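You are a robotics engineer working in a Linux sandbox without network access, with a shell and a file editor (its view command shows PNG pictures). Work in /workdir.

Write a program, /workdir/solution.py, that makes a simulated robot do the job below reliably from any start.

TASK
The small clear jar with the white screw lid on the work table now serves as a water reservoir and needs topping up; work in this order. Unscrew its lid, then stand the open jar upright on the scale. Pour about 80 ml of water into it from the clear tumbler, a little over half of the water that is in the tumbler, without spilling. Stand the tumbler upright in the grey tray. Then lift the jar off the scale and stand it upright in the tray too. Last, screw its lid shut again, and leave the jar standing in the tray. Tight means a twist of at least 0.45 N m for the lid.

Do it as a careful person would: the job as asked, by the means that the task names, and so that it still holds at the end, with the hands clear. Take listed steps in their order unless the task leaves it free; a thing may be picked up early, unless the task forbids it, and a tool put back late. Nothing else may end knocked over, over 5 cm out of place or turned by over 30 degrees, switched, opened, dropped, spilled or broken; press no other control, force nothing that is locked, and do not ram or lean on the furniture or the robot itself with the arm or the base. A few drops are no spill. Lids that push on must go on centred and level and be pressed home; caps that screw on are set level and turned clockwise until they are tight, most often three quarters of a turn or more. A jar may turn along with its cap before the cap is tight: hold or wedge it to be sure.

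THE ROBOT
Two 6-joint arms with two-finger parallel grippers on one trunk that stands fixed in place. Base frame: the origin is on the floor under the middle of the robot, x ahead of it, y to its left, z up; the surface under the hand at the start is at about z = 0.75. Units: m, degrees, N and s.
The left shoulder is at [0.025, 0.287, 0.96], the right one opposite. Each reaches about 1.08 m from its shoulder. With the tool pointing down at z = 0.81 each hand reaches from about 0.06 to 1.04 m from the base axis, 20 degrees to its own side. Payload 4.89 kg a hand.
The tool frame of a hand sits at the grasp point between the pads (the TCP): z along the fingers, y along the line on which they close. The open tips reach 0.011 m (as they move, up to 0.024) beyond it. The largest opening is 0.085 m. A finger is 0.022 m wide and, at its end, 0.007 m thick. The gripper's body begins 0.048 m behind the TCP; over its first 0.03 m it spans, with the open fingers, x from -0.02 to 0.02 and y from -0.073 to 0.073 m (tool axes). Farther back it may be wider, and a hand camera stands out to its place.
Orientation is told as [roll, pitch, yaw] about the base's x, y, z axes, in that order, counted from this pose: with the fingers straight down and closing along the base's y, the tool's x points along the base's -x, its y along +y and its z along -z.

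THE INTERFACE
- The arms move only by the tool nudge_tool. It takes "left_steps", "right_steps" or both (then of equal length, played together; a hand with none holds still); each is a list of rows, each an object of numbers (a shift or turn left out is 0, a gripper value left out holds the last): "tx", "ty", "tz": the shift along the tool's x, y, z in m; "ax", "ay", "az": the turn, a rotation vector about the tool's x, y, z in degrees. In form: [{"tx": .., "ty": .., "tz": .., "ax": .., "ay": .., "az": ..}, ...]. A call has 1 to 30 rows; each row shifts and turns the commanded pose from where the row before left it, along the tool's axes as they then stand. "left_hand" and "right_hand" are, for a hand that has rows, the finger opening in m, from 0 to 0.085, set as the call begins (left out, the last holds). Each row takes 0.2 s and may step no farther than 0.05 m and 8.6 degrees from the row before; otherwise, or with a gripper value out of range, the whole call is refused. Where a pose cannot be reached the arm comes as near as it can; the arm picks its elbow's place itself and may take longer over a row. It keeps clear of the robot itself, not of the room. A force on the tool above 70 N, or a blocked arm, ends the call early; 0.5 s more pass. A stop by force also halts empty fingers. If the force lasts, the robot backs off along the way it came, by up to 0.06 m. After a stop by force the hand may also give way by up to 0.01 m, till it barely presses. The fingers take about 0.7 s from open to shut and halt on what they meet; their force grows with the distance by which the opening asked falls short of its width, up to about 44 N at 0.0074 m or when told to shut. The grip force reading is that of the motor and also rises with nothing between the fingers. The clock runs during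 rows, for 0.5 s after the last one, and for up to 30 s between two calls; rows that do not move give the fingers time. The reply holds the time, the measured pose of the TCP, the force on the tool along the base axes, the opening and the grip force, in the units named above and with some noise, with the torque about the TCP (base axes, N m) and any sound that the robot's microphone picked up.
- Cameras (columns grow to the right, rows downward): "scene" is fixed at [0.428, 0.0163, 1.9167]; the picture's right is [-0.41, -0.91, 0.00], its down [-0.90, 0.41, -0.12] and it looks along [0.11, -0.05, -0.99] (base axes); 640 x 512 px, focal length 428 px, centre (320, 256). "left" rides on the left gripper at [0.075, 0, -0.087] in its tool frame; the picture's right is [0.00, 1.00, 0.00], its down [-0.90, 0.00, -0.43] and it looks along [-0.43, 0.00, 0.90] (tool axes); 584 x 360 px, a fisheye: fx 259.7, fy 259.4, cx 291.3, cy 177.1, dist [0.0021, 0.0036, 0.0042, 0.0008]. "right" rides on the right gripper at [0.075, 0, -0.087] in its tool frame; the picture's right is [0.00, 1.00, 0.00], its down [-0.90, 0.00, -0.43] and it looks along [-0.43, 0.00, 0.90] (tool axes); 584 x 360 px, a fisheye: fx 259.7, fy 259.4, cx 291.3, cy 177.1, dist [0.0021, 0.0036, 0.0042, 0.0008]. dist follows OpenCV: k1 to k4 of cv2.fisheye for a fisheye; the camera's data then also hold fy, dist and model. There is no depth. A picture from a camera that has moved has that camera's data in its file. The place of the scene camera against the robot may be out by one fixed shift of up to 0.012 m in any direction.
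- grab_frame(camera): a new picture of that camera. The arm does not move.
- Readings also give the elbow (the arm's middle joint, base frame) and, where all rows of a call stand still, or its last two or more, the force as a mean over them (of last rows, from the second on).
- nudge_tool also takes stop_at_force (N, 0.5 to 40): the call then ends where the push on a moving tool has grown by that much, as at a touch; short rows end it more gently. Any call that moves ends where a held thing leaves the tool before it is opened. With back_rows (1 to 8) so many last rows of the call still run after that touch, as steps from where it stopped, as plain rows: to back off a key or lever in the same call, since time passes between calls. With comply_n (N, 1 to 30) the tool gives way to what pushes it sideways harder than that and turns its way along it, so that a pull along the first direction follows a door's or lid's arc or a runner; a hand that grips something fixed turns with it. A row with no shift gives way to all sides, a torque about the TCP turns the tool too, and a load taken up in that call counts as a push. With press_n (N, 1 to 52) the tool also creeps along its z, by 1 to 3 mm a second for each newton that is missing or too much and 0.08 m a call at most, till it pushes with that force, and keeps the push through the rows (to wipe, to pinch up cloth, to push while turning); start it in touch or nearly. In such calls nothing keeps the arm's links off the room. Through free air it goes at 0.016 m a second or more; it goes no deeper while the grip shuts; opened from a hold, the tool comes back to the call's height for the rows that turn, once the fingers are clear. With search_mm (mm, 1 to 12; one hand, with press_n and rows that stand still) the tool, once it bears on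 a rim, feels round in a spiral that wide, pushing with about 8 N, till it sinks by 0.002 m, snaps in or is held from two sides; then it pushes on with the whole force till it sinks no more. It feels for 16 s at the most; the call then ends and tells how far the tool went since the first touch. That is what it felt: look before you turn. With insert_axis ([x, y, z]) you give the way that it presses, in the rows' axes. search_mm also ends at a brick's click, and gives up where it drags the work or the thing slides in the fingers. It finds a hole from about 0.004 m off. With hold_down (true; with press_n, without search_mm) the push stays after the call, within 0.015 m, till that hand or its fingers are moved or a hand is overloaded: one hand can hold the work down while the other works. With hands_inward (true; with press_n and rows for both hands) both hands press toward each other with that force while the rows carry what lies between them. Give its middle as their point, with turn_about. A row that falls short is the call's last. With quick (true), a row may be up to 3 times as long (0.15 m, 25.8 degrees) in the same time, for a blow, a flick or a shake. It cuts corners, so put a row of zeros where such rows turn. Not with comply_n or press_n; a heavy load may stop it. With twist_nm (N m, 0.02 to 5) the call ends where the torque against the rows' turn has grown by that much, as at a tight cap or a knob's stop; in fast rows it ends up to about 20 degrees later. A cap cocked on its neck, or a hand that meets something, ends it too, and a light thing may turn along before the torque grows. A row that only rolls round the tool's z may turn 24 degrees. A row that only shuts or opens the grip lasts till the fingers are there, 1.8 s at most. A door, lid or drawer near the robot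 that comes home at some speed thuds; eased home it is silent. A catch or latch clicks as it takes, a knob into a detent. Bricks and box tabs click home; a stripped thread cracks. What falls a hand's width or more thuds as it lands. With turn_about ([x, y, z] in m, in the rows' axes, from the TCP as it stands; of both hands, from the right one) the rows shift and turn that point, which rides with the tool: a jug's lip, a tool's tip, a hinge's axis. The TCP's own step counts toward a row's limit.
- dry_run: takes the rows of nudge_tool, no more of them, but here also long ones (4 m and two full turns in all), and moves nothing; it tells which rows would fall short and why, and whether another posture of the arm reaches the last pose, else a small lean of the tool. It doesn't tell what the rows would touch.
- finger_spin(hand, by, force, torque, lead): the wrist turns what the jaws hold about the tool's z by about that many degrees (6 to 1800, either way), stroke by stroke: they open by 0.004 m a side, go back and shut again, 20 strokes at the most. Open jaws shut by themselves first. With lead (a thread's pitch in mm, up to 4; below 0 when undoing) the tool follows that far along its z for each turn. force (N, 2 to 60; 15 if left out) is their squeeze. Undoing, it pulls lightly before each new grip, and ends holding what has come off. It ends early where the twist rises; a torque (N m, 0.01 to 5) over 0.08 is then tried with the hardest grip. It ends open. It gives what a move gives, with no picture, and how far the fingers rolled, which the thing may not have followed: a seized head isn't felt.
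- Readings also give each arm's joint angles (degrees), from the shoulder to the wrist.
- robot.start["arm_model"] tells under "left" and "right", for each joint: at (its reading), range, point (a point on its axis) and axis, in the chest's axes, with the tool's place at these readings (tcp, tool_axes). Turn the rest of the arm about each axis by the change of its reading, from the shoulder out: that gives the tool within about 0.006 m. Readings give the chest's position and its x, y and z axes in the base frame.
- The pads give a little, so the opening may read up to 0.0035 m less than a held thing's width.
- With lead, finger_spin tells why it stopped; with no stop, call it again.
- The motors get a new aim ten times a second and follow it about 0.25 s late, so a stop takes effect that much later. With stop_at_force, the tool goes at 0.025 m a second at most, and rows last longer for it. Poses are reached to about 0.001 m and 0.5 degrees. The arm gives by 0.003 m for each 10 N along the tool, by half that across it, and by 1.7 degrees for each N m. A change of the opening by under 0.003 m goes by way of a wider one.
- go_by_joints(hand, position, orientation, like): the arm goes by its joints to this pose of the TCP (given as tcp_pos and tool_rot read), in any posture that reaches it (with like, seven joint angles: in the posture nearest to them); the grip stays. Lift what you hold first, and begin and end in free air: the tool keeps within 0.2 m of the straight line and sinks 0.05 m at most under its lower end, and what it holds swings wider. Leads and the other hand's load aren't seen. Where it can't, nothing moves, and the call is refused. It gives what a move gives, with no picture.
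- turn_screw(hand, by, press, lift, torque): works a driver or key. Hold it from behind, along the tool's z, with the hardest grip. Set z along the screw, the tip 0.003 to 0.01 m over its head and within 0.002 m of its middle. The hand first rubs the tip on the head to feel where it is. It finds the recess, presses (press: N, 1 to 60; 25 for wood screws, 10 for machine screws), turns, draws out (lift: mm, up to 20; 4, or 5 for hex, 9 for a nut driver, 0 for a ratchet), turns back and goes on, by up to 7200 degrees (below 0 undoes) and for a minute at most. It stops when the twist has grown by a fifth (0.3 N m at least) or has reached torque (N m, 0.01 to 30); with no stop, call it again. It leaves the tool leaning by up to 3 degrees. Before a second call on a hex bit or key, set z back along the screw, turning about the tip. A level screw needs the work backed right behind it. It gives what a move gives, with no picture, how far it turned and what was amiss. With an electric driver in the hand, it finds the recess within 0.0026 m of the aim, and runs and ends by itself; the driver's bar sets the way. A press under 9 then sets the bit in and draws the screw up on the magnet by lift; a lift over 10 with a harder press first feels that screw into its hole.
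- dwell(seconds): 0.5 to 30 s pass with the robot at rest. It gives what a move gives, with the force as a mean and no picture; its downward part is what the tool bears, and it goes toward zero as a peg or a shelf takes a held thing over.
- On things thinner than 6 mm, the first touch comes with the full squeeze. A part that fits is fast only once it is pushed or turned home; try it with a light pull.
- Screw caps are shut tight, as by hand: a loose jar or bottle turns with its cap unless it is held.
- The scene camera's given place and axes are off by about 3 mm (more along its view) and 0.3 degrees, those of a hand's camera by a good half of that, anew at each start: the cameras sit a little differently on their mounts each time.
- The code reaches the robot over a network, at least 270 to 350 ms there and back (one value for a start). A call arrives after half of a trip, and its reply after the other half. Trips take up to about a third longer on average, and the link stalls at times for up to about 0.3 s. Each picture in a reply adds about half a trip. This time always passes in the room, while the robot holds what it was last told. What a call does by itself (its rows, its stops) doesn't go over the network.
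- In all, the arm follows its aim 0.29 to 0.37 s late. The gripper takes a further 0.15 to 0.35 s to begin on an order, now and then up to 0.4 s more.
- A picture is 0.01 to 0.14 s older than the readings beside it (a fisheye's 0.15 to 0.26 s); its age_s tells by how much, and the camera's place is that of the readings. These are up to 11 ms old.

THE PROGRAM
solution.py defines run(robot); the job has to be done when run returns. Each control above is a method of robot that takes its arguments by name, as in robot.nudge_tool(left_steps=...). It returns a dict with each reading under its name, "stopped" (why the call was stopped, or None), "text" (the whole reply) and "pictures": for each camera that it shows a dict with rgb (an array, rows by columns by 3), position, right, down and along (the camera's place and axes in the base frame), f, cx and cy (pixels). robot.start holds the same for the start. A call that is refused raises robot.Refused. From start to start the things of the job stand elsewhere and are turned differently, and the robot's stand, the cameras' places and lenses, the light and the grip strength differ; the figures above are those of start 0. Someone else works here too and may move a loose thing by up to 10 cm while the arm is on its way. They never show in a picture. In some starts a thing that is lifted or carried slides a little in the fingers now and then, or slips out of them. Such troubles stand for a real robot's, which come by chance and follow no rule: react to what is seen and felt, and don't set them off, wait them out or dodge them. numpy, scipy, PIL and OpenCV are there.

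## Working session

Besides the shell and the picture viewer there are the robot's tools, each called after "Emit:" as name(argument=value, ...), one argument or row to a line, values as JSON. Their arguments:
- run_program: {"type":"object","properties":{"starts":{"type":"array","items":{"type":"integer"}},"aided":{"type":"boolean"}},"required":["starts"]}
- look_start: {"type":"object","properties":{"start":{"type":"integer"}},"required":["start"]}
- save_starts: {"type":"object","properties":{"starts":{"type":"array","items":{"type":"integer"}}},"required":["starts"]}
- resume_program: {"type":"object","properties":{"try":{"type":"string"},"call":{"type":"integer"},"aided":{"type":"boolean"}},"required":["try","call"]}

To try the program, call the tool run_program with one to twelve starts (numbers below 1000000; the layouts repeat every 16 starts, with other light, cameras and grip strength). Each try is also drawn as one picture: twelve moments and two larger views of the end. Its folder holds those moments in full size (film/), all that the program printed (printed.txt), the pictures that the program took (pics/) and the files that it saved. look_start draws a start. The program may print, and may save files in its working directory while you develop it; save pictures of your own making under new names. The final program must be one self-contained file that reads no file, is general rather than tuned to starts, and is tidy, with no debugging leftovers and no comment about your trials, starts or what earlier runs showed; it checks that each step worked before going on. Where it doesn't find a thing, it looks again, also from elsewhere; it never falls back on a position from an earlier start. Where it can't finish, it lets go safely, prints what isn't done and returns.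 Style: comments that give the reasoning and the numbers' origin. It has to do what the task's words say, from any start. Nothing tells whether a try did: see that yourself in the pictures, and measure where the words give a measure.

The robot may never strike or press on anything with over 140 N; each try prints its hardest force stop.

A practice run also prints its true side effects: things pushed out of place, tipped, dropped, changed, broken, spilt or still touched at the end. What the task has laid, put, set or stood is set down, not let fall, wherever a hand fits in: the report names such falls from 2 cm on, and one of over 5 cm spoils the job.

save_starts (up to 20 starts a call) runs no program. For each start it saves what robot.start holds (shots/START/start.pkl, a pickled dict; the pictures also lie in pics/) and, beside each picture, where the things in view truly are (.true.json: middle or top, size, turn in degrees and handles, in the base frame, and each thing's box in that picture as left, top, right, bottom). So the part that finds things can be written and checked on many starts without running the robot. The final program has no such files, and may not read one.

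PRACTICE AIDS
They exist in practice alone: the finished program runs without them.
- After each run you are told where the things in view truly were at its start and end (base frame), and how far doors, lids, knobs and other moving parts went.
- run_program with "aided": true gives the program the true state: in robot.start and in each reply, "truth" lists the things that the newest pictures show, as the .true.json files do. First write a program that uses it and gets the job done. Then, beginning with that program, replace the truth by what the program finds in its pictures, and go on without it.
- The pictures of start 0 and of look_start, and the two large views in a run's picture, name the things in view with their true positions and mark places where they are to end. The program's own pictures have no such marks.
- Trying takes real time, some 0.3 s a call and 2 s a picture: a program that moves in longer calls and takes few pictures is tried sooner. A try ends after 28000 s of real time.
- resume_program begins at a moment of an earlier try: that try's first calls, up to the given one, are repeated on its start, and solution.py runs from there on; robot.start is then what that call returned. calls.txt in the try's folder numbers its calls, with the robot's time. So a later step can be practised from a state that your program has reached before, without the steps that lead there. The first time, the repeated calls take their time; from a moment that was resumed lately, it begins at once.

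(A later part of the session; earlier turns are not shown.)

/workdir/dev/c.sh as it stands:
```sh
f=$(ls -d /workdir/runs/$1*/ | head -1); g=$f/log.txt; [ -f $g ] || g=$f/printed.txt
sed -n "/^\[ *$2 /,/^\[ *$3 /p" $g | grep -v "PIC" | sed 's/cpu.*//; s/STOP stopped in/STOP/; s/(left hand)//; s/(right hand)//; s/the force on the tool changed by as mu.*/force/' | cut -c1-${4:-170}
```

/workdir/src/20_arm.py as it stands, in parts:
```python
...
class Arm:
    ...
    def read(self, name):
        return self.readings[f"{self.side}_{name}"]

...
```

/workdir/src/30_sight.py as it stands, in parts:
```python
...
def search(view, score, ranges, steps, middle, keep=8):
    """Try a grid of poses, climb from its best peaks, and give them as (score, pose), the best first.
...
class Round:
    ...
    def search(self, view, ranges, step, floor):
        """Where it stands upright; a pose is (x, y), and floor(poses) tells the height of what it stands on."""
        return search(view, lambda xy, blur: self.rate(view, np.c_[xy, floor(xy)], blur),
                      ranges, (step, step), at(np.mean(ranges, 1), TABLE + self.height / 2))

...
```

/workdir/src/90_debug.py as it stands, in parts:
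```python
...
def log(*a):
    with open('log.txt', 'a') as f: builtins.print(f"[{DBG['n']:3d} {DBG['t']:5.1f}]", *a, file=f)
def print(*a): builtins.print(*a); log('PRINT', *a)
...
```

Emit:
run_program(
  starts=[61000,61001,61002,61003,61004,61005,61006,61007,61008,61009,61010,61011],
)

```text
start 61000: the program ran to its end; ended at 373 s after 134 calls; force stops 0; side effects: none; picture: runs/037_start61000/film.png
truly, at the start (base frame, m): silica gel jar middle [0.488, -0.085, 0.809], turned 107.0 degrees; kitchen scale pan top [0.728, 0.11, 0.768], turned -90.0 degrees; tumbler middle [0.522, 0.282, 0.796], turned -100.0 degrees; print tray top [0.953, 0.183, 0.753], turned 79.0 degrees; lid middle [0.488, -0.085, 0.864], turned 107.0 degrees; printed gear middle [0.64, -0.132, 0.759], turned -56.0 degrees; printed gear middle [0.66, -0.08, 0.759], turned -90.0 degrees; printed gear middle [0.688, -0.125, 0.759], turned -73.0 degrees; hex key middle [0.7, 0.31, 0.752], turned -10.0 degrees; pliers middle [0.688, -0.357, 0.758], turned -20.0 degrees; kitchen scale middle [0.71, 0.11, 0.759], turned -90.0 degrees; kitchen scale tare button middle [0.624, 0.055, 0.769], slid to -0.0 (shut 0.0, open 0.002)
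truly, at the end (base frame, m): silica gel jar middle [0.919, 0.156, 0.813], turned 104.0 degrees; kitchen scale pan top [0.728, 0.11, 0.768], turned -90.0 degrees; tumbler middle [0.949, 0.258, 0.8], turned -132.0 degrees; print tray top [0.953, 0.183, 0.753], turned 79.0 degrees; sanding block middle [0.66, -0.47, 0.765], turned 5.0 degrees; pliers middle [0.688, -0.357, 0.758], turned -20.0 degrees; marker pen middle [0.645, -0.61, 0.759], turned -78.0 degrees; sponge middle [0.835, -0.485, 0.766]; scrap cup middle [0.79, -0.62, 0.783], turned -90.0 degrees; support scrap middle [0.782, -0.634, 0.76], turned -50.0 degrees; support scrap middle [0.807, -0.62, 0.76], turned -10.0 degrees; rubber stamp middle [0.65, -0.75, 0.789], turned -90.0 degrees; printed gear middle [0.64, -0.132, 0.759], turned -56.0 degrees; printed gear middle [0.688, -0.125, 0.759], turned -73.0 degrees; hex key middle [0.7, 0.31, 0.752], turned -10.0 degrees
truly, parts that move: kitchen scale tare button slides from 0 (shut) to 2 (open) mm: -0 at the start, -0 to -0 on the way, -0 at the end
Poured 75 ml of 80.
Done.

start 61001: the program ran to its end; ended at 411 s after 148 calls; force stops 0; side effects: none; picture: runs/037_start61001/film.png
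truly, at the start (base frame, m): silica gel jar middle [0.462, 0.042, 0.809], turned -120.0 degrees; kitchen scale pan top [0.678, 0.06, 0.768], turned -90.0 degrees; tumbler middle [0.357, 0.163, 0.796], turned 156.0 degrees; print tray top [0.904, 0.127, 0.753], turned -89.0 degrees; lid middle [0.462, 0.042, 0.864], turned -120.0 degrees
truly, at the end (base frame, m): silica gel jar middle [0.875, 0.093, 0.813], turned -150.0 degrees; kitchen scale pan top [0.678, 0.06, 0.768], turned -90.0 degrees; tumbler middle [0.883, 0.199, 0.8], turned 139.0 degrees; print tray top [0.904, 0.127, 0.753], turned -89.0 degrees; sanding block middle [0.61, -0.52, 0.765], turned 5.0 degrees; pliers middle [0.638, -0.408, 0.758], turned -20.0 degrees; sponge middle [0.785, -0.535, 0.766]; marker pen middle [0.595, -0.66, 0.759], turned -78.0 degrees; scrap cup middle [0.74, -0.67, 0.783], turned -90.0 degrees; printed gear middle [0.59, -0.182, 0.759], turned -56.0 degrees; printed gear middle [0.638, -0.175, 0.759], turned -73.0 degrees; printed gear middle [0.61, -0.13, 0.759], turned -90.0 degrees; rubber stamp middle [0.6, -0.8, 0.789], turned -90.0 degrees
truly, parts that move: kitchen scale tare button slides from 0 (shut) to 2 (open) mm: -0 at the start, -0 to -0 on the way, -0 at the end
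Poured 78 ml of 80.
Done.

start 61002: the program ran to its end; ended at 238 s after 82 calls; force stops 0; side effects: none; picture: runs/037_start61002/film.png
truly, at the start (base frame, m): silica gel jar middle [0.593, -0.053, 0.809], turned 173.0 degrees; kitchen scale pan top [0.778, 0.01, 0.768], turned -90.0 degrees; tumbler middle [0.411, 0.053, 0.796], turned -67.0 degrees; print tray top [0.985, 0.13, 0.753], turned -90.0 degrees; lid middle [0.593, -0.053, 0.864], turned 173.0 degrees; hex key middle [0.75, 0.21, 0.752], turned -10.0 degrees; printed gear middle [0.69, -0.232, 0.759], turned -56.0 degrees; kitchen scale tare button middle [0.674, -0.045, 0.769], slid to -0.0 (shut 0.0, open 0.002); printed gear middle [0.71, -0.18, 0.759], turned -90.0 degrees; printed gear middle [0.738, -0.225, 0.759], turned -73.0 degrees
truly, at the end (base frame, m): silica gel jar middle [0.776, 0.011, 0.827], turned 176.0 degrees; kitchen scale pan top [0.778, 0.01, 0.768], turned -90.0 degrees; tumbler middle [0.967, 0.204, 0.8], turned -62.0 degrees; print tray top [0.985, 0.13, 0.753], turned -90.0 degrees; kitchen scale tare button middle [0.674, -0.045, 0.769], slid to -0.0 (shut 0.0, open 0.002); kitchen scale middle [0.76, 0.01, 0.759], turned -90.0 degrees; printed gear middle [0.71, -0.18, 0.759], turned -90.0 degrees; printed gear middle [0.69, -0.232, 0.759], turned -56.0 degrees; printed gear middle [0.738, -0.225, 0.759], turned -73.0 degrees; hex key middle [0.75, 0.21, 0.752], turned -10.0 degrees; lid middle [0.479, 0.201, 0.757], turned 92.0 degrees; printed block middle [0.885, -0.19, 0.761], turned -86.0 degrees; pliers middle [0.738, -0.457, 0.758], turned -20.0 degrees
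truly, parts that move: kitchen scale tare button slides from 0 (shut) to 2 (open) mm: -0 at the start, -0 to -0 on the way, -0 at the end
Poured 80 ml of 80.
Stopped: it found no way there; nothing moved. Not done: stand the jar in the tray, screw the lid shut, leave the jar in the tray.

start 61003: the program ran to its end; ended at 532 s after 207 calls; force stops 0; side effects: none; picture: runs/037_start61003/film.png
truly, at the start (base frame, m): silica gel jar middle [0.414, -0.327, 0.809], turned -18.0 degrees; kitchen scale pan top [0.728, 0.06, 0.768], turned -90.0 degrees; tumbler middle [0.59, 0.264, 0.796], turned -173.0 degrees; print tray top [0.94, 0.192, 0.753], turned -91.0 degrees; lid middle [0.414, -0.327, 0.864], turned -18.0 degrees; pliers middle [0.688, -0.408, 0.758], turned -20.0 degrees; sanding block middle [0.66, -0.52, 0.765], turned 5.0 degrees; printed gear middle [0.64, -0.182, 0.759], turned -56.0 degrees; printed gear middle [0.688, -0.175, 0.759], turned -73.0 degrees; printed gear middle [0.66, -0.13, 0.759], turned -90.0 degrees
truly, at the end (base frame, m): silica gel jar middle [0.915, 0.158, 0.813], turned 83.0 degrees; kitchen scale pan top [0.728, 0.06, 0.768], turned -90.0 degrees; tumbler middle [0.927, 0.264, 0.8], turned -129.0 degrees; print tray top [0.941, 0.192, 0.753], turned -91.0 degrees; sanding block middle [0.66, -0.52, 0.765], turned 5.0 degrees; pliers middle [0.688, -0.408, 0.758], turned -20.0 degrees; marker pen middle [0.645, -0.66, 0.759], turned -78.0 degrees; sponge middle [0.835, -0.535, 0.766]; scrap cup middle [0.79, -0.67, 0.783], turned -90.0 degrees; printed gear middle [0.64, -0.182, 0.759], turned -56.0 degrees; printed gear middle [0.688, -0.175, 0.759], turned -73.0 degrees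; printed gear middle [0.66, -0.13, 0.759], turned -90.0 degrees; rubber stamp middle [0.65, -0.8, 0.789], turned -90.0 degrees
truly, parts that move: kitchen scale tare button slides from 0 (shut) to 2 (open) mm: -0 at the start, -0 to -0 on the way, -0 at the end
The jar has slipped or shifted; taking it again.
Poured 78 ml of 80.
The lid has slipped or shifted; taking it again.
Done.

start 61004: the program ran to its end; ended at 474 s after 178 calls; force stops 0; side effects: print tray was pushed out of place; picture: runs/037_start61004/film.png
truly, at the start (base frame, m): silica gel jar middle [0.397, -0.326, 0.809], turned 172.0 degrees; kitchen scale pan top [0.728, 0.06, 0.768], turned -90.0 degrees; tumbler middle [0.368, 0.049, 0.796], turned -131.0 degrees; print tray top [0.935, 0.18, 0.753], turned -90.0 degrees; lid middle [0.397, -0.326, 0.864], turned 172.0 degrees; pliers middle [0.688, -0.408, 0.758], turned -20.0 degrees; sanding block middle [0.66, -0.52, 0.765], turned 5.0 degrees; kitchen scale tare button middle [0.624, 0.005, 0.769], slid to -0.0 (shut 0.0, open 0.002)
truly, at the end (base frame, m): silica gel jar middle [0.903, 0.147, 0.809], turned -97.0 degrees; kitchen scale pan top [0.728, 0.06, 0.768], turned -90.0 degrees; tumbler middle [0.956, 0.274, 0.8], turned -84.0 degrees; print tray top [1.004, 0.216, 0.753], turned -64.0 degrees; sanding block middle [0.66, -0.52, 0.765], turned 5.0 degrees; pliers middle [0.688, -0.408, 0.758], turned -20.0 degrees; marker pen middle [0.645, -0.66, 0.759], turned -78.0 degrees; sponge middle [0.835, -0.535, 0.766]; scrap cup middle [0.79, -0.67, 0.783], turned -90.0 degrees; printed gear middle [0.64, -0.182, 0.759], turned -56.0 degrees; printed gear middle [0.688, -0.175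, 0.759], turned -73.0 degrees; printed gear middle [0.66, -0.13, 0.759], turned -90.0 degrees; rubber stamp middle [0.65, -0.8, 0.789], turned -90.0 degrees
truly, parts that move: kitchen scale tare button slides from 0 (shut) to 2 (open) mm: -0 at the start, -0 to -0 on the way, -0 at the end
Poured 79 ml of 80.
Stopped: the jar is not seen standing in the tray. Not done: leave the jar in the tray.

start 61005: the program ran to its end; ended at 419 s after 156 calls; force stops 0; side effects: none; picture: runs/037_start61005/film.png
truly, at the start (base frame, m): silica gel jar middle [0.501, -0.207, 0.809], turned -143.0 degrees; kitchen scale pan top [0.778, 0.01, 0.768], turned -90.0 degrees; tumbler middle [0.557, 0.004, 0.796], turned -173.0 degrees; print tray top [1.002, 0.027, 0.753], turned 86.0 degrees; lid middle [0.501, -0.207, 0.864], turned -143.0 degrees; kitchen scale tare button middle [0.674, -0.045, 0.769], slid to -0.0 (shut 0.0, open 0.002); hex key middle [0.75, 0.21, 0.752], turned -10.0 degrees
truly, at the end (base frame, m): silica gel jar middle [0.97, -0.009, 0.813], turned -69.0 degrees; kitchen scale pan top [0.778, 0.01, 0.768], turned -90.0 degrees; tumbler middle [0.986, 0.099, 0.8], turned -162.0 degrees; print tray top [1.002, 0.027, 0.753], turned 87.0 degrees; pliers middle [0.738, -0.457, 0.758], turned -20.0 degrees; sanding block middle [0.71, -0.57, 0.765], turned 5.0 degrees; printed gear middle [0.69, -0.232, 0.759], turned -56.0 degrees; printed gear middle [0.738, -0.225, 0.759], turned -73.0 degrees; marker pen middle [0.695, -0.71, 0.759], turned -78.0 degrees; printed gear middle [0.71, -0.18, 0.759], turned -90.0 degrees; sponge middle [0.885, -0.585, 0.766]; scrap cup middle [0.84, -0.72, 0.783], turned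 -90.0 degrees
truly, parts that move: kitchen scale tare button slides from 0 (shut) to 2 (open) mm: -0 at the start, -0 to -0 on the way, -0 at the end
Poured 77 ml of 80.
Done.

start 61006: the program ran to its end; ended at 369 s after 132 calls; force stops 0; side effects: none; picture: runs/037_start61006/film.png
truly, at the start (base frame, m): silica gel jar middle [0.652, -0.212, 0.809], turned 180.0 degrees; kitchen scale pan top [0.728, 0.11, 0.768], turned -90.0 degrees; tumbler middle [0.501, 0.276, 0.796], turned -155.0 degrees; print tray top [0.935, 0.23, 0.753], turned -90.0 degrees; lid middle [0.652, -0.212, 0.864], turned 180.0 degrees; printed gear middle [0.64, -0.132, 0.759], turned -56.0 degrees
truly, at the end (base frame, m): silica gel jar middle [0.907, 0.195, 0.813], turned -135.0 degrees; kitchen scale pan top [0.728, 0.11, 0.768], turned -90.0 degrees; tumbler middle [0.917, 0.304, 0.8], turned -173.0 degrees; print tray top [0.935, 0.23, 0.753], turned -90.0 degrees; sanding block middle [0.66, -0.47, 0.765], turned 5.0 degrees; pliers middle [0.688, -0.358, 0.758], turned -20.0 degrees; marker pen middle [0.645, -0.61, 0.759], turned -78.0 degrees; sponge middle [0.835, -0.485, 0.766]; scrap cup middle [0.79, -0.62, 0.783], turned -90.0 degrees; support scrap middle [0.782, -0.634, 0.76], turned -50.0 degrees; rubber stamp middle [0.65, -0.75, 0.789], turned -90.0 degrees; printed gear middle [0.64, -0.132, 0.759], turned -56.0 degrees; printed gear middle [0.688, -0.125, 0.759], turned -73.0 degrees; hex key middle [0.7, 0.31, 0.752], turned -10.0 degrees
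truly, parts that move: kitchen scale tare button slides from 0 (shut) to 2 (open) mm: -0 at the start, -0 to -0 on the way, -0 at the end
Poured 78 ml of 80.
Done.

start 61007: the program ran to its end; ended at 412 s after 137 calls; force stops 0; side effects: none; picture: runs/037_start61007/film.png
truly, at the start (base frame, m): silica gel jar middle [0.439, -0.265, 0.809], turned -140.0 degrees; kitchen scale pan top [0.778, 0.06, 0.768], turned -90.0 degrees; tumbler middle [0.488, 0.086, 0.796], turned -111.0 degrees; print tray top [0.985, 0.18, 0.753], turned -90.0 degrees; lid middle [0.439, -0.265, 0.864], turned -140.0 degrees; hex key middle [0.75, 0.26, 0.752], turned -10.0 degrees; printed gear middle [0.69, -0.182, 0.759], turned -56.0 degrees; kitchen scale tare button middle [0.674, 0.005, 0.769], slid to -0.0 (shut 0.0, open 0.002); printed gear middle [0.71, -0.13, 0.759], turned -90.0 degrees; printed gear middle [0.738, -0.175, 0.759], turned -73.0 degrees; kitchen scale middle [0.76, 0.06, 0.759], turned -90.0 degrees
truly, at the end (base frame, m): silica gel jar middle [0.955, 0.145, 0.813], turned -89.0 degrees; kitchen scale pan top [0.778, 0.06, 0.768], turned -90.0 degrees; tumbler middle [0.967, 0.253, 0.8], turned -106.0 degrees; print tray top [0.985, 0.18, 0.753], turned -90.0 degrees; sanding block middle [0.71, -0.52, 0.765], turned 5.0 degrees; pliers middle [0.738, -0.408, 0.758], turned -20.0 degrees; marker pen middle [0.695, -0.66, 0.759], turned -78.0 degrees; sponge middle [0.885, -0.535, 0.766]; printed gear middle [0.69, -0.182, 0.759], turned -56.0 degrees; scrap cup middle [0.84, -0.67, 0.783], turned -90.0 degrees; printed gear middle [0.738, -0.175, 0.759], turned -73.0 degrees; printed gear middle [0.71, -0.13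, 0.759], turned -90.0 degrees; rubber stamp middle [0.7, -0.8, 0.789], turned -90.0 degrees
truly, parts that move: kitchen scale tare button slides from 0 (shut) to 2 (open) mm: -0 at the start, -0 to -0 on the way, -0 at the end
Poured 79 ml of 80.
Done.

start 61008: the program ran to its end; ended at 415 s after 145 calls; force stops 0; side effects: none; picture: runs/037_start61008/film.png
truly, at the start (base frame, m): silica gel jar middle [0.506, -0.427, 0.809], turned 172.0 degrees; kitchen scale pan top [0.728, 0.06, 0.768], turned -90.0 degrees; tumbler middle [0.385, 0.084, 0.796], turned 74.0 degrees; print tray top [0.937, 0.137, 0.753], turned -86.0 degrees; lid middle [0.506, -0.427, 0.864], turned 172.0 degrees
truly, at the end (base frame, m): silica gel jar middle [0.91, 0.102, 0.813], turned -106.0 degrees; kitchen scale pan top [0.728, 0.06, 0.768], turned -90.0 degrees; tumbler middle [0.91, 0.209, 0.8], turned 86.0 degrees; print tray top [0.937, 0.137, 0.753], turned -86.0 degrees; sanding block middle [0.66, -0.52, 0.765], turned 5.0 degrees; pliers middle [0.688, -0.407, 0.758], turned -20.0 degrees; marker pen middle [0.645, -0.66, 0.759], turned -78.0 degrees; sponge middle [0.835, -0.535, 0.766]; scrap cup middle [0.79, -0.67, 0.783], turned -90.0 degrees; printed gear middle [0.64, -0.182, 0.759], turned -56.0 degrees; support scrap middle [0.782, -0.684, 0.76], turned -50.0 degrees; printed gear middle [0.688, -0.175, 0.759], turned -73.0 degrees; printed gear middle [0.66, -0.13, 0.759], turned -90.0 degrees; rubber stamp middle [0.65, -0.8, 0.789], turned -90.0 degrees
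truly, parts that move: kitchen scale tare button slides from 0 (shut) to 2 (open) mm: -0 at the start, -0 to -0 on the way, -0 at the end
Poured 79 ml of 80.
Done.

start 61009: the program ran to its end; ended at 472 s after 179 calls; force stops 0; side effects: none; picture: runs/037_start61009/film.png
truly, at the start (base frame, m): silica gel jar middle [0.401, -0.178, 0.809], turned -79.0 degrees; kitchen scale pan top [0.728, 0.11, 0.768], turned -90.0 degrees; tumbler middle [0.458, 0.12, 0.796], turned -22.0 degrees; print tray top [0.935, 0.23, 0.753], turned -90.0 degrees; lid middle [0.401, -0.178, 0.864], turned -79.0 degrees; printed gear middle [0.64, -0.132, 0.759], turned -56.0 degrees; hex key middle [0.7, 0.31, 0.752], turned -10.0 degrees; printed gear middle [0.688, -0.125, 0.759], turned -73.0 degrees; pliers middle [0.688, -0.358, 0.758], turned -20.0 degrees; kitchen scale tare button middle [0.624, 0.055, 0.769], slid to -0.0 (shut 0.0, open 0.002); printed gear middle [0.66, -0.08, 0.759], turned -90.0 degrees; kitchen scale middle [0.71, 0.11, 0.759], turned -90.0 degrees
truly, at the end (base frame, m): silica gel jar middle [0.907, 0.197, 0.813], turned -5.0 degrees; kitchen scale pan top [0.728, 0.11, 0.768], turned -90.0 degrees; tumbler middle [0.916, 0.303, 0.8], turned -22.0 degrees; print tray top [0.935, 0.23, 0.753], turned -90.0 degrees; sanding block middle [0.66, -0.47, 0.765], turned 5.0 degrees; pliers middle [0.688, -0.358, 0.758], turned -20.0 degrees; marker pen middle [0.645, -0.61, 0.759], turned -78.0 degrees; sponge middle [0.835, -0.485, 0.766]; scrap cup middle [0.79, -0.62, 0.783], turned -90.0 degrees; printed gear middle [0.64, -0.132, 0.759], turned -56.0 degrees; printed gear middle [0.688, -0.125, 0.759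], turned -73.0 degrees; hex key middle [0.7, 0.31, 0.752], turned -10.0 degrees
truly, parts that move: kitchen scale tare button slides from 0 (shut) to 2 (open) mm: -0 at the start, -0 to -0 on the way, -0 at the end
The jar has slipped or shifted; taking it again.
Poured 78 ml of 80.
The lid has slipped or shifted; taking it again.
Done.

start 61010: the program ran to its end; ended at 423 s after 155 calls; force stops 0; side effects: none; picture: runs/037_start61010/film.png
truly, at the start (base frame, m): silica gel jar middle [0.366, -0.283, 0.809], turned -3.0 degrees; kitchen scale pan top [0.728, 0.01, 0.768], turned -90.0 degrees; tumbler middle [0.468, 0.052, 0.796], turned 129.0 degrees; print tray top [0.935, 0.13, 0.753], turned -90.0 degrees; pliers middle [0.688, -0.457, 0.758], turned -20.0 degrees; sanding block middle [0.66, -0.57, 0.765], turned 5.0 degrees; hex key middle [0.7, 0.21, 0.752], turned -10.0 degrees; lid middle [0.366, -0.283, 0.864], turned -3.0 degrees; printed gear middle [0.64, -0.232, 0.759], turned -56.0 degrees; printed gear middle [0.688, -0.225, 0.759], turned -73.0 degrees; kitchen scale tare button middle [0.624, -0.045, 0.769], slid to -0.0 (shut 0.0, open 0.002); kitchen scale middle [0.71, 0.01, 0.759], turned -90.0 degrees; printed gear middle [0.66, -0.18, 0.759], turned -90.0 degrees; sponge middle [0.835, -0.585, 0.766]; printed block middle [0.835, -0.19, 0.761], turned -86.0 degrees
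truly, at the end (base frame, m): silica gel jar middle [0.913, 0.096, 0.813], turned 89.0 degrees; kitchen scale pan top [0.728, 0.01, 0.768], turned -90.0 degrees; tumbler middle [0.917, 0.204, 0.8], turned 127.0 degrees; print tray top [0.935, 0.13, 0.753], turned -90.0 degrees; pliers middle [0.688, -0.457, 0.758], turned -20.0 degrees; sanding block middle [0.66, -0.57, 0.765], turned 5.0 degrees; printed gear middle [0.64, -0.232, 0.759], turned -56.0 degrees; printed gear middle [0.688, -0.225, 0.759], turned -73.0 degrees; sponge middle [0.835, -0.585, 0.766]; marker pen middle [0.645, -0.71, 0.759], turned -78.0 degrees; printed gear middle [0.66, -0.18, 0.759], turned -90.0 degrees; scrap cup middle [0.79, -0.72, 0.783], turned -90.0 degrees; printed block middle [0.835, -0.19, 0.761], turned -86.0 degrees
truly, parts that move: kitchen scale tare button slides from 0 (shut) to 2 (open) mm: -0 at the start, -0 to -0 on the way, -0 at the end
Poured 77 ml of 80.
Done.

start 61011: the program ran to its end; ended at 421 s after 152 calls; force stops 0; side effects: none; picture: runs/037_start61011/film.png
truly, at the start (base frame, m): silica gel jar middle [0.434, -0.3, 0.809], turned -170.0 degrees; kitchen scale pan top [0.728, 0.06, 0.768], turned -90.0 degrees; tumbler middle [0.48, 0.128, 0.796], turned -138.0 degrees; print tray top [0.933, 0.224, 0.753], turned -95.0 degrees; lid middle [0.434, -0.3, 0.864], turned -170.0 degrees; kitchen scale tare button middle [0.624, 0.005, 0.769], slid to -0.0 (shut 0.0, open 0.002); hex key middle [0.7, 0.26, 0.752], turned -10.0 degrees; kitchen scale middle [0.71, 0.06, 0.759], turned -90.0 degrees
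truly, at the end (base frame, m): silica gel jar middle [0.9, 0.192, 0.813], turned -75.0 degrees; kitchen scale pan top [0.728, 0.06, 0.768], turned -90.0 degrees; tumbler middle [0.919, 0.298, 0.8], turned -141.0 degrees; sanding block middle [0.66, -0.52, 0.765], turned 5.0 degrees; pliers middle [0.688, -0.408, 0.758], turned -20.0 degrees; marker pen middle [0.645, -0.66, 0.759], turned -78.0 degrees; sponge middle [0.835, -0.535, 0.766]; scrap cup middle [0.79, -0.67, 0.783], turned -90.0 degrees; printed gear middle [0.64, -0.182, 0.759], turned -56.0 degrees; support scrap middle [0.782, -0.684, 0.76], turned -50.0 degrees; support scrap middle [0.807, -0.67, 0.76], turned -10.0 degrees; printed gear middle [0.688, -0.175, 0.759], turned -73.0 degrees; printed gear middle [0.66, -0.13, 0.759], turned -90.0 degrees; rubber stamp middle [0.65, -0.8, 0.789], turned -90.0 degrees
truly, parts that move: kitchen scale tare button slides from 0 (shut) to 2 (open) mm: -0 at the start, -0 to -0 on the way, -0 at the end
Poured 78 ml of 80.
Done.
```

```bash
cd /workdir; bash dev/c.sh 037_start61002 70 90 200; echo; grep -n "=====" runs/037_start61004/log.txt; bash dev/c.sh 037_start61004 105 150 220
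```

```text
[ 70 214.6]   L 17 {'stop_at_force': 2} p [0.955, 0.2116, 0.8394] w 0.0757 F [-0.8, 0.0, -3.0] Tz -0.01  
[ 71 216.4] dwell {'left_contact_force': [-0.4, 0.7, -3.0], 'left_mean force': [0.08, 0.09, -3.19], 'right_contact_force': [0.1, 0.4, 0.0], 'right_mean force': [0.06, -0.23, 0.05]}
[ 72 216.4] sight_tray [0.9866, 0.1317, 0.3] 
[ 73 218.8]   L 3  p [0.9644, 0.2042, 0.8407] w 0.0757 F [0.0, 0.4, -2.8] Tz -0.01  
[ 74 222.1]   L 10 {'stop_at_force': 5} p [0.9645, 0.2037, 0.8094] w 0.0757 F [0.4, 0.4, -3.7] Tz 0.02  
[ 75 224.5]   L 22 {'stop_at_force': 3.0} p [0.9647, 0.204, 0.8057] w 0.0757 F [1.0, -0.6, -1.9] Tz -0.01 STOP row 8 : force
[ 76 226.1]   L 1 {'left_hand': 0.085} p [0.9647, 0.204, 0.8058] w 0.0854 F [-0.1, 0.4, -1.0] Tz 0.0  
[ 77 228.5]   L 7  p [0.8939, 0.2095, 0.8207] w 0.0854 F [-0.1, 0.8, 0.1] Tz -0.01  
[ 78 228.5] sight ('tumbler', True, [0.9682, 0.2022, 0.754], [(0.22, [0.9682, 0.2022]), (0.22, [0.9682, 0.2023])]) 
[ 78 228.5] sight_tray [0.9862, 0.1308, 0.0188] 
[ 79 233.9]   L 14  p [0.6199, 0.4507, 1.0521] w 0.0854 F [0.2, 0.1, 0.6] Tz -0.01  
[ 80 233.9] check_scene ([[0.9862, 0.1308, 0.0188], [0.7574, 0.0099, 0.075]], [(0.35, [0.9607, 0.2014]), (0.35, [0.9607, 0.2013]), (0.49, [0.4733, 0.201]), (0.49, [0.4733, 0.2011])]) 
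[ 80 233.9] ===== jar_to_tray
[ 81 237.8]   L 3  p [0.6208, 0.4499, 1.0505] w 0.0854 F [-0.2, -0.2, -0.3] Tz -0.03  
[ 81 237.8] PRINT Stopped: it found no way there; nothing moved. Not done: stand the jar in the tray, screw the lid shut, leave the jar in the tray.
[ 81 237.8] end

1:[  0   0.0] ===== survey
7:[  0   0.0] ===== open_jar
72:[ 51 141.5] ===== jar_to_scale
85:[ 62 176.1] ===== pour
117:[ 83 245.3] ===== tumbler_to_tray
137:[ 97 279.0] ===== jar_to_tray
162:[115 331.9] ===== shut_jar
259:[173 461.6] ===== leave_jar
[105 297.5] sight ('jar', True, [0.7258, 0.059, 0.768], [(0.44, [0.7258, 0.059]), (0.43, [0.7257, 0.059])]) 
[106 300.9]   R 1 {'right_hand': 0.0} p [0.7215, 0.0567, 0.8463] w 0.0694 F [0.1, 0.0, -0.4] Tz 0.03  
[107 311.7]   R 4  p [0.7206, 0.0562, 0.8659] w 0.0691 F [0.8, 1.6, -2.2] Tz 0.03  
[108 313.7] dwell {'left_contact_force': [-0.1, 0.4, 0.8], 'left_mean force': [0.02, -0.08, 0.24], 'right_contact_force': [0.0, -0.5, -2.8], 'right_mean force': [-0.13, 0.09, -2.66]}
[109 322.6]   R 13 {'stop_at_force': 2} p [0.9006, 0.1418, 0.8655] w 0.0691 F [-1.3, -0.6, -2.6] Tz 0.0  
[110 324.5] dwell {'left_contact_force': [-0.4, 0.8, -0.8], 'left_mean force': [0.11, 0.05, -0.04], 'right_contact_force': [-1.0, -0.6, -2.4], 'right_mean force': [-0.97, -0.46, -2.79]}
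[111 327.4]   R 10 {'stop_at_force': 5} p [0.9012, 0.1419, 0.8435] w 0.0691 F [0.6, -0.3, 0.2] Tz 0.03 STOP row 10 : force
[112 327.4] search_held (0.43, 'foot', [0.9044, 0.1443, 0.7505], 'shift', [-0.0009, -0.0008, -0.0148], 'lean', [-0.3, 0.0]) 
[113 330.4]   R 1 {'right_hand': 0.085} p [0.9012, 0.1419, 0.8435] w 0.0848 F [0.2, 0.2, 0.0] Tz 0.01  
[114 331.9]   R 3  p [0.8993, 0.1396, 0.8317] w 0.0848 F [-0.2, 0.4, 0.4] Tz 0.0  
[115 331.9] sight ('jar', True, [0.9014, 0.143, 0.754], [(0.24, [0.8995, 0.1423]), (0.23, [0.9014, 0.143])]) 
[115 331.9] ===== shut_jar
[116 331.9] lid_on_jar (None, 'jar', [0.9014, 0.143, 0.754]) 
[116 331.9] planned_strokes (0, -115, 60) 
[116 331.9] choose_grip ('lid', 0, -10) 
[117 338.7]   L 12  p [0.4799, 0.1985, 0.8702] w 0.0848 F [-0.8, -0.2, 1.5] Tz 0.0  
[118 338.7] sight ('lid', True, [0.4796, 0.1989, 0.75], [(0.42, [0.4795, 0.1989]), (0.42, [0.4796, 0.1989])]) 
[119 341.6]   L 4  p [0.4786, 0.1998, 0.8014] w 0.0848 F [0.8, -0.6, 0.0] Tz -0.01  
[120 341.6] sight ('lid', True, [0.4796, 0.1988, 0.75], [(0.44, [0.4796, 0.1988]), (0.44, [0.4796, 0.1988])]) 
[121 345.2]   L 8 {'stop_at_force': 5} p [0.4808, 0.199, 0.7723] w 0.0848 F [0.4, -0.3, -0.7] Tz 0.0  
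[122 345.2] sight ('lid', True, [0.4798, 0.1992, 0.75], [(0.35, [0.4798, 0.1992]), (0.35, [0.4798, 0.1992])]) 
[123 348.6]   L 1 {'left_hand': 0.0} p [0.4808, 0.199, 0.7724] w 0.0602 F [-0.3, -0.1, -0.6] Tz -0.05  
[124 348.6] sight ('jar', True, [0.9013, 0.1399, 0.754], [(0.27, [0.9013, 0.1399]), (0.24, [0.8995, 0.1423])]) 
[125 352.4]   R 8  p [0.8461, 0.0959, 0.8481] w 0.0848 F [1.3, 0.1, 0.5] Tz 0.03  
[125 352.4] choose_grip ('jar', 1, -150) 
[126 354.8]   R 5  p [0.8349, 0.1012, 0.932] w 0.0848 F [-0.4, 0.4, 0.0] Tz 0.0  
[127 354.8] sight ('jar', True, [0.9007, 0.1431, 0.754], [(0.4, [0.9007, 0.1431]), (0.4, [0.9007, 0.1431])]) 
[128 357.9]   R 5  p [0.8345, 0.1062, 0.8469] w 0.0848 F [0.1, -0.3, 0.5] Tz 0.03  
[129 357.9] sight ('jar', True, [0.8965, 0.142, 0.754], [(0.31, [0.8965, 0.142]), (0.31, [0.8964, 0.142])]) 
[130 361.6]   R 8  p [0.8917, 0.1382, 0.8313] w 0.0848 F [0.3, -0.3, -0.6] Tz -0.01  
[131 361.6] sight ('jar', True, [0.9004, 0.1404, 0.754], [(0.29, [0.9004, 0.1405]), (0.29, [0.9004, 0.1404])]) 
[132 365.5]   R 8  p [0.8319, 0.1042, 0.8466] w 0.0848 F [0.2, 0.0, 0.4] Tz 0.04  
[132 365.5] choose_grip ('jar', 1, -150) 
[133 367.8]   R 5  p [0.8329, 0.1012, 0.9309] w 0.0848 F [-0.4, 0.3, 0.3] Tz -0.03  
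[134 367.8] sight ('jar', True, [0.9012, 0.1428, 0.754], [(0.41, [0.9013, 0.1427]), (0.41, [0.9012, 0.1428])]) 
[135 371.1]   R 5  p [0.836, 0.1058, 0.8491] w 0.0848 F [-0.6, -0.2, 1.0] Tz 0.01  
[136 371.1] sight ('jar', True, [0.8975, 0.1425, 0.754], [(0.32, [0.8974, 0.1425]), (0.32, [0.8975, 0.1425])]) 
[137 375.0]   R 8  p [0.8919, 0.1395, 0.8307] w 0.0848 F [-1.1, -0.3, 0.7] Tz 0.01  
[138 375.0] sight ('jar', True, [0.9001, 0.1402, 0.754], [(0.25, [0.9001, 0.1402]), (0.25, [0.9001, 0.1402])]) 
[139 378.8]   R 8  p [0.8317, 0.1042, 0.8458] w 0.0848 F [0.0, 0.8, -0.3] Tz 0.02  
[139 378.8] choose_grip ('jar', 1, -150) 
[140 381.1]   R 5  p [0.8335, 0.1014, 0.9309] w 0.0848 F [-0.3, -0.2, 0.1] Tz -0.04  
[141 381.1] sight ('jar', True, [0.9011, 0.1432, 0.754], [(0.41, [0.9011, 0.1432]), (0.41, [0.9011, 0.1431])]) 
[142 384.2]   R 5  p [0.8373, 0.1056, 0.8468] w 0.0848 F [-0.5, -0.2, 0.1] Tz 0.0  
[143 384.2] sight ('jar', True, [0.897, 0.1422, 0.754], [(0.31, [0.897, 0.1422]), (0.31, [0.897, 0.142])]) 
[144 388.0]   R 8  p [0.8912, 0.1381, 0.8333] w 0.0848 F [0.0, -0.7, 0.5] Tz 0.0  
[145 388.0] sight ('jar', True, [0.9007, 0.1405, 0.754], [(0.29, [0.9007, 0.1405]), (0.29, [0.9006, 0.1405])]) 
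[146 391.8]   R 8  p [0.8312, 0.1038, 0.8477] w 0.0848 F [1.0, -0.5, 0.0] Tz 0.06  
[146 391.8] choose_grip ('jar', 1, -150) 
[147 394.1]   R 5  p [0.8331, 0.1009, 0.9323] w 0.0848 F [-0.6, -0.5, -0.9] Tz 0.0  
[148 394.1] sight ('jar', True, [0.9012, 0.143, 0.754], [(0.41, [0.9012, 0.143]), (0.41, [0.9012, 0.1431])]) 
[149 397.4]   R 5  p [0.8356, 0.1064, 0.8473] w 0.0848 F [-0.7, -0.7, 1.1] Tz 0.0  
```

View /workdir/runs/037_start61004/film.png

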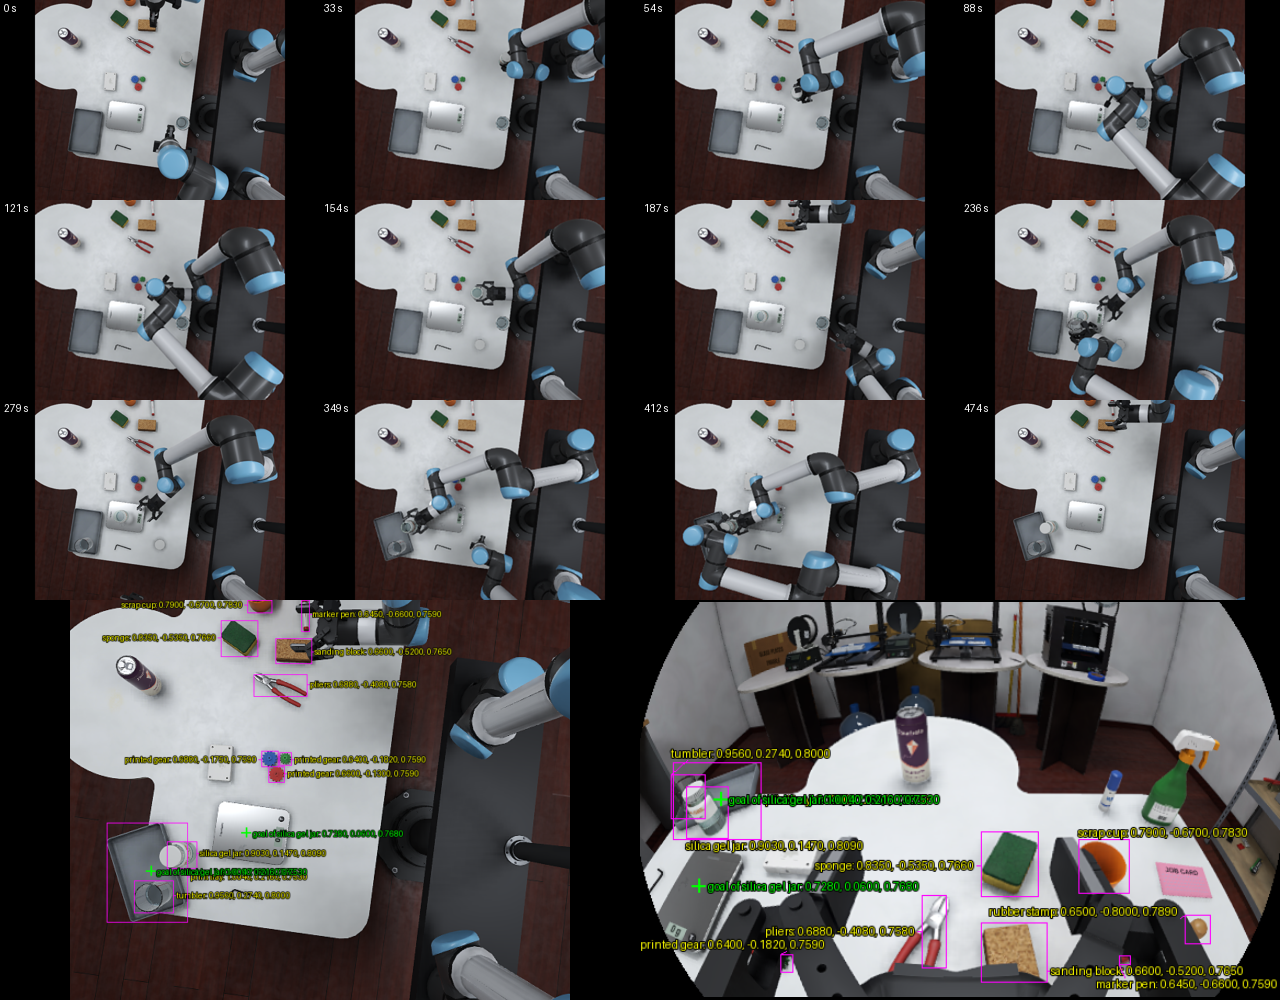

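```bash
cd /workdir; python - <<'E'
import glob,re
for f in sorted(glob.glob('runs/0[2-3]*/log.txt')):
    L=open(f).read().split('\n'); step=''
    for i,l in enumerate(L):
        if '=====' in l: step=l.split()[-1]
        m=re.search(r"search_held \(([\d.]+), 'foot', (\[[^\]]*\]), 'shift', (\[[^\]]*\]), 'lean', (\[[^\]]*\])",l)
        if m:
            s=eval(m[3]); 
            if max(map(abs,s))>0.003 or max(map(abs,eval(m[4])))>4: print(f.split('/')[1],l[:11],step,L[i-1].split()[-1],m[1],'foot z',eval(m[2])[2],'shift',s,m[4])
        if 'slipped' in l or 'left the tool' in l: print(f.split('/')[1],step,'   ',l[:130])
E
```

```text
020_start4 [ 53 149.4] pour left 0.43 foot z 0.7622 shift [0.0005, -0.0004, -0.0258] [-0.0, 0.3]
020_start4 pour     [ 67 204.3] PRINT The tumbler slipped; taking it again.
020_start4 [ 84 238.1] pour left 0.29 foot z 0.7451 shift [0.012, -0.0062, -0.0425] [-7.1, 3.9]
020_start4 pour     [ 84 238.1] PRINT The tumbler slipped; taking it again.
020_start4 [100 266.9] pour left 0.32 foot z 0.7514 shift [0.0092, -0.0052, -0.0366] [-6.5, 3.5]
020_start4 pour     [100 266.9] PRINT The tumbler slipped; taking it again.
020_start4 [152 398.3] jar_to_tray right 0.28 foot z 0.7626 shift [0.0135, 0.006, -0.0307] [-4.5, -1.9]
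020_start4 jar_to_tray     [152 398.3] PRINT The jar slipped; taking it again.
021_start15 [ 81 256.8] tumbler_to_tray left 0.25 foot z 0.7536 shift [0.003, -0.0001, 0.0135] [1.0, 0.1]
021_start15 [102 313.3] jar_to_tray right 0.31 foot z 0.7525 shift [0.0001, 0.0001, -0.0059] [0.1, -0.2]
021_start17 [ 75 222.2] pour left 0.34 foot z 0.7881 shift [0.0032, -0.0022, 0.0002] [-1.6, 1.2]
021_start3 [ 80 218.9] pour left 0.3 foot z 0.7879 shift [0.004, -0.0028, -0.0009] [-2.2, 1.6]
021_start3 [129 345.9] shut_jar left 0.45 foot z 0.9048 shift [0.0004, 0.0008, 0.013] [-0.9, -1.0]
021_start8 [ 39 113.9] jar_to_scale right 0.27 foot z 0.7492 shift [0.013, 0.0083, -0.0392] [0.5, 0.4]
021_start8 jar_to_scale     [ 39 113.9] PRINT The jar slipped; taking it again.
024_start3 shut_jar     [134 351.5] PRINT The lid slipped; taking it again.
025_start13051 [ 56 174.9] jar_to_scale right 0.38 foot z 0.7694 shift [-0.0015, -0.0008, -0.004] [-0.5, -0.3]
025_start13051 [ 77 222.5] pour left 0.33 foot z 0.7869 shift [0.0031, -0.0022, -0.0001] [-1.6, 1.8]
025_start13051 [124 351.1] shut_jar left 0.45 foot z 0.8971 shift [0.0004, 0.0007, 0.0033] [-0.2, -0.7]
025_start3842 [ 48 138.9] open_jar left 0.42 foot z 0.749 shift [-0.0005, 0.0003, -0.0077] [-1.1, 0.3]
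025_start3842 [ 60 173.5] jar_to_scale right 0.41 foot z 0.7675 shift [-0.0029, -0.0012, -0.0074] [0.9, 0.2]
025_start3842 [114 322.2] jar_to_tray right 0.38 foot z 0.7547 shift [0.0014, 0.0014, -0.0045] [-0.7, -0.6]
025_start4965 [ 60 177.6] pour left 0.33 foot z 0.7878 shift [0.0032, -0.0023, 0.0002] [-1.6, 1.1]
025_start7452 [ 56 170.7] jar_to_scale right 0.41 foot z 0.7676 shift [-0.0052, -0.0027, -0.0074] [1.7, 0.9]
025_start8573 [ 64 188.4] pour left 0.35 foot z 0.787 shift [0.0032, -0.0022, 0.0002] [-1.9, 1.4]
025_start9695 [ 41 123.3] jar_to_scale right 0.32 foot z 0.7495 shift [0.0037, -0.0006, -0.0391] [-1.2, -0.0]
025_start9695 jar_to_scale     [ 41 123.3] PRINT The jar slipped; taking it again.
025_start9695 [105 300.7] jar_to_tray right 0.39 foot z 0.7681 shift [-0.0025, -0.0011, -0.0197] [0.5, 0.2]
025_start9695 jar_to_tray     [105 300.7] PRINT The jar slipped; taking it again.
025_start9695 [119 329.3] jar_to_tray right 0.42 foot z 0.768 shift [0.0028, 0.0012, -0.0216] [0.1, 0.1]
025_start9695 jar_to_tray     [119 329.3] PRINT The jar slipped; taking it again.
025_start9695 shut_jar     [150 400.3]   L 27  p [0.6145, 0.2624, 0.8328] w 0.0 F [0.0, -0.1, 0.2] Tz 0.0 STOP stopped in row 11 (left hand): the held thing 
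025_start9695 shut_jar     [150 400.3] PRINT The lid slipped; taking it again.
029_start20000 [ 69 200.3] pour left 0.27 foot z 0.7445 shift [0.0174, -0.0048, -0.0433] [-8.6, 2.4]
029_start20000 pour     [ 69 200.3] PRINT The tumbler slipped; taking it again.
029_start20005 [ 70 210.9] pour left 0.37 foot z 0.7893 shift [0.0032, -0.0022, 0.0004] [-2.4, 1.5]
029_start53051 [ 84 234.9] pour left 0.31 foot z 0.7873 shift [0.0043, -0.003, -0.0008] [-1.9, 1.5]
030_start20001 open_jar     [ 47 128.9] PRINT The lid has slipped or shifted; taking it again.
030_start20004 open_jar     [ 28  85.4] PRINT The lid has slipped or shifted; taking it again.
030_start20006 shut_jar     [117 336.2] PRINT The lid has slipped or shifted; taking it again.
030_start20007 shut_jar     [129 367.0] PRINT The lid has slipped or shifted; taking it again.
030_start20008 open_jar     [ 28  83.5] PRINT The lid has slipped or shifted; taking it again.
032_start20005 [169 459.1] shut_jar left 0.44 foot z 0.7466 shift [0.013, -0.0023, -0.0034] [-0.4, 0.1]
033_start20005 shut_jar     [129 382.5]   L 18  p [0.4833, 0.1969, 0.8131] w 0.0001 F [0.1, 0.2, -0.1] Tz -0.04 STOP stopped in row 17 (left hand): the held t
034_start20005 [190 524.3] shut_jar left 0.34 foot z 0.7493 shift [0.0003, -0.0, -0.0078] [-0.6, 0.0]
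034_start20005 [211 569.1] shut_jar left 0.42 foot z 0.8868 shift [0.0005, 0.0009, -0.0071] [-0.5, -0.7]
034_start20005 shut_jar     [218 582.9] PRINT The lid has slipped or shifted; taking it again.
035_start20001 open_jar     [ 50 134.6] PRINT The lid has slipped or shifted; taking it again.
035_start20001 [ 99 261.4] pour left 0.35 foot z 0.7886 shift [0.0038, -0.0026, 0.0004] [-1.9, 1.4]
035_start20004 open_jar     [ 28  84.2] PRINT The lid has slipped or shifted; taking it again.
035_start20004 [157 421.0] shut_jar left 0.42 foot z 0.7483 shift [0.001, -0.0001, -0.006] [-0.7, -0.2]
035_start20006 shut_jar     [116 333.8] PRINT The lid has slipped or shifted; taking it again.
035_start20007 [ 78 230.0] pour left 0.35 foot z 0.7885 shift [0.0034, -0.0024, 0.0005] [-2.3, 1.7]
035_start20007 shut_jar     [130 369.7] PRINT The lid has slipped or shifted; taking it again.
035_start20008 open_jar     [ 30  84.8] PRINT The lid has slipped or shifted; taking it again.
037_start61001 [ 75 212.8] pour left 0.33 foot z 0.7866 shift [0.0034, -0.0024, 0.0004] [-1.6, 0.8]
037_start61002 [ 62 181.7] pour left 0.3 foot z 0.7865 shift [0.0034, -0.0024, -0.0003] [-1.7, 1.3]
037_start61003 [ 18  59.6] open_jar right 0.21 foot z 0.7528 shift [-0.0067, -0.0027, -0.0315] [7.6, 3.1]
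037_start61003 [ 55 156.4] jar_to_scale right 0.27 foot z 0.7525 shift [-0.0112, -0.0024, -0.0357] [3.1, 0.6]
037_start61003 jar_to_scale     [ 55 156.4] PRINT The jar has slipped or shifted; taking it again.
037_start61003 shut_jar     [137 372.3]   L 25  p [0.6242, 0.2542, 0.811] w 0.0003 F [-0.4, -0.2, 0.2] Tz -0.01 STOP stopped in row 13 (left hand): the held t
037_start61003 shut_jar     [137 372.3] PRINT The lid has slipped or shifted; taking it again.
037_start61004 [112 327.4] jar_to_tray right 0.43 foot z 0.7505 shift [-0.0009, -0.0008, -0.0148] [-0.3, 0.0]
037_start61004 [157 412.0] shut_jar right 0.4 foot z 0.7509 shift [0.0056, 0.0033, -0.003] [-0.3, -0.4]
037_start61006 [ 60 177.4] pour left 0.33 foot z 0.7881 shift [0.005, -0.0035, 0.0001] [-2.7, 2.0]
037_start61007 [ 64 207.9] pour left 0.32 foot z 0.7866 shift [0.0055, -0.0039, -0.0008] [-2.9, 2.4]
037_start61007 [ 78 252.7] tumbler_to_tray left 0.23 foot z 0.7543 shift [0.0015, -0.0001, 0.005] [0.4, 0.0]
037_start61009 [ 58 157.6] jar_to_scale right 0.28 foot z 0.7464 shift [0.0008, -0.0001, -0.0419] [0.7, -0.0]
037_start61009 jar_to_scale     [ 58 157.6] PRINT The jar has slipped or shifted; taking it again.
037_start61009 [145 390.8] shut_jar left 0.48 foot z 0.8874 shift [0.0004, 0.0006, -0.0062] [-0.2, -0.4]
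037_start61009 shut_jar     [152 404.2] PRINT The lid has slipped or shifted; taking it again.
037_start61010 [ 84 233.6] pour left 0.36 foot z 0.7899 shift [0.0051, -0.0036, 0.0004] [-2.8, 1.6]
```

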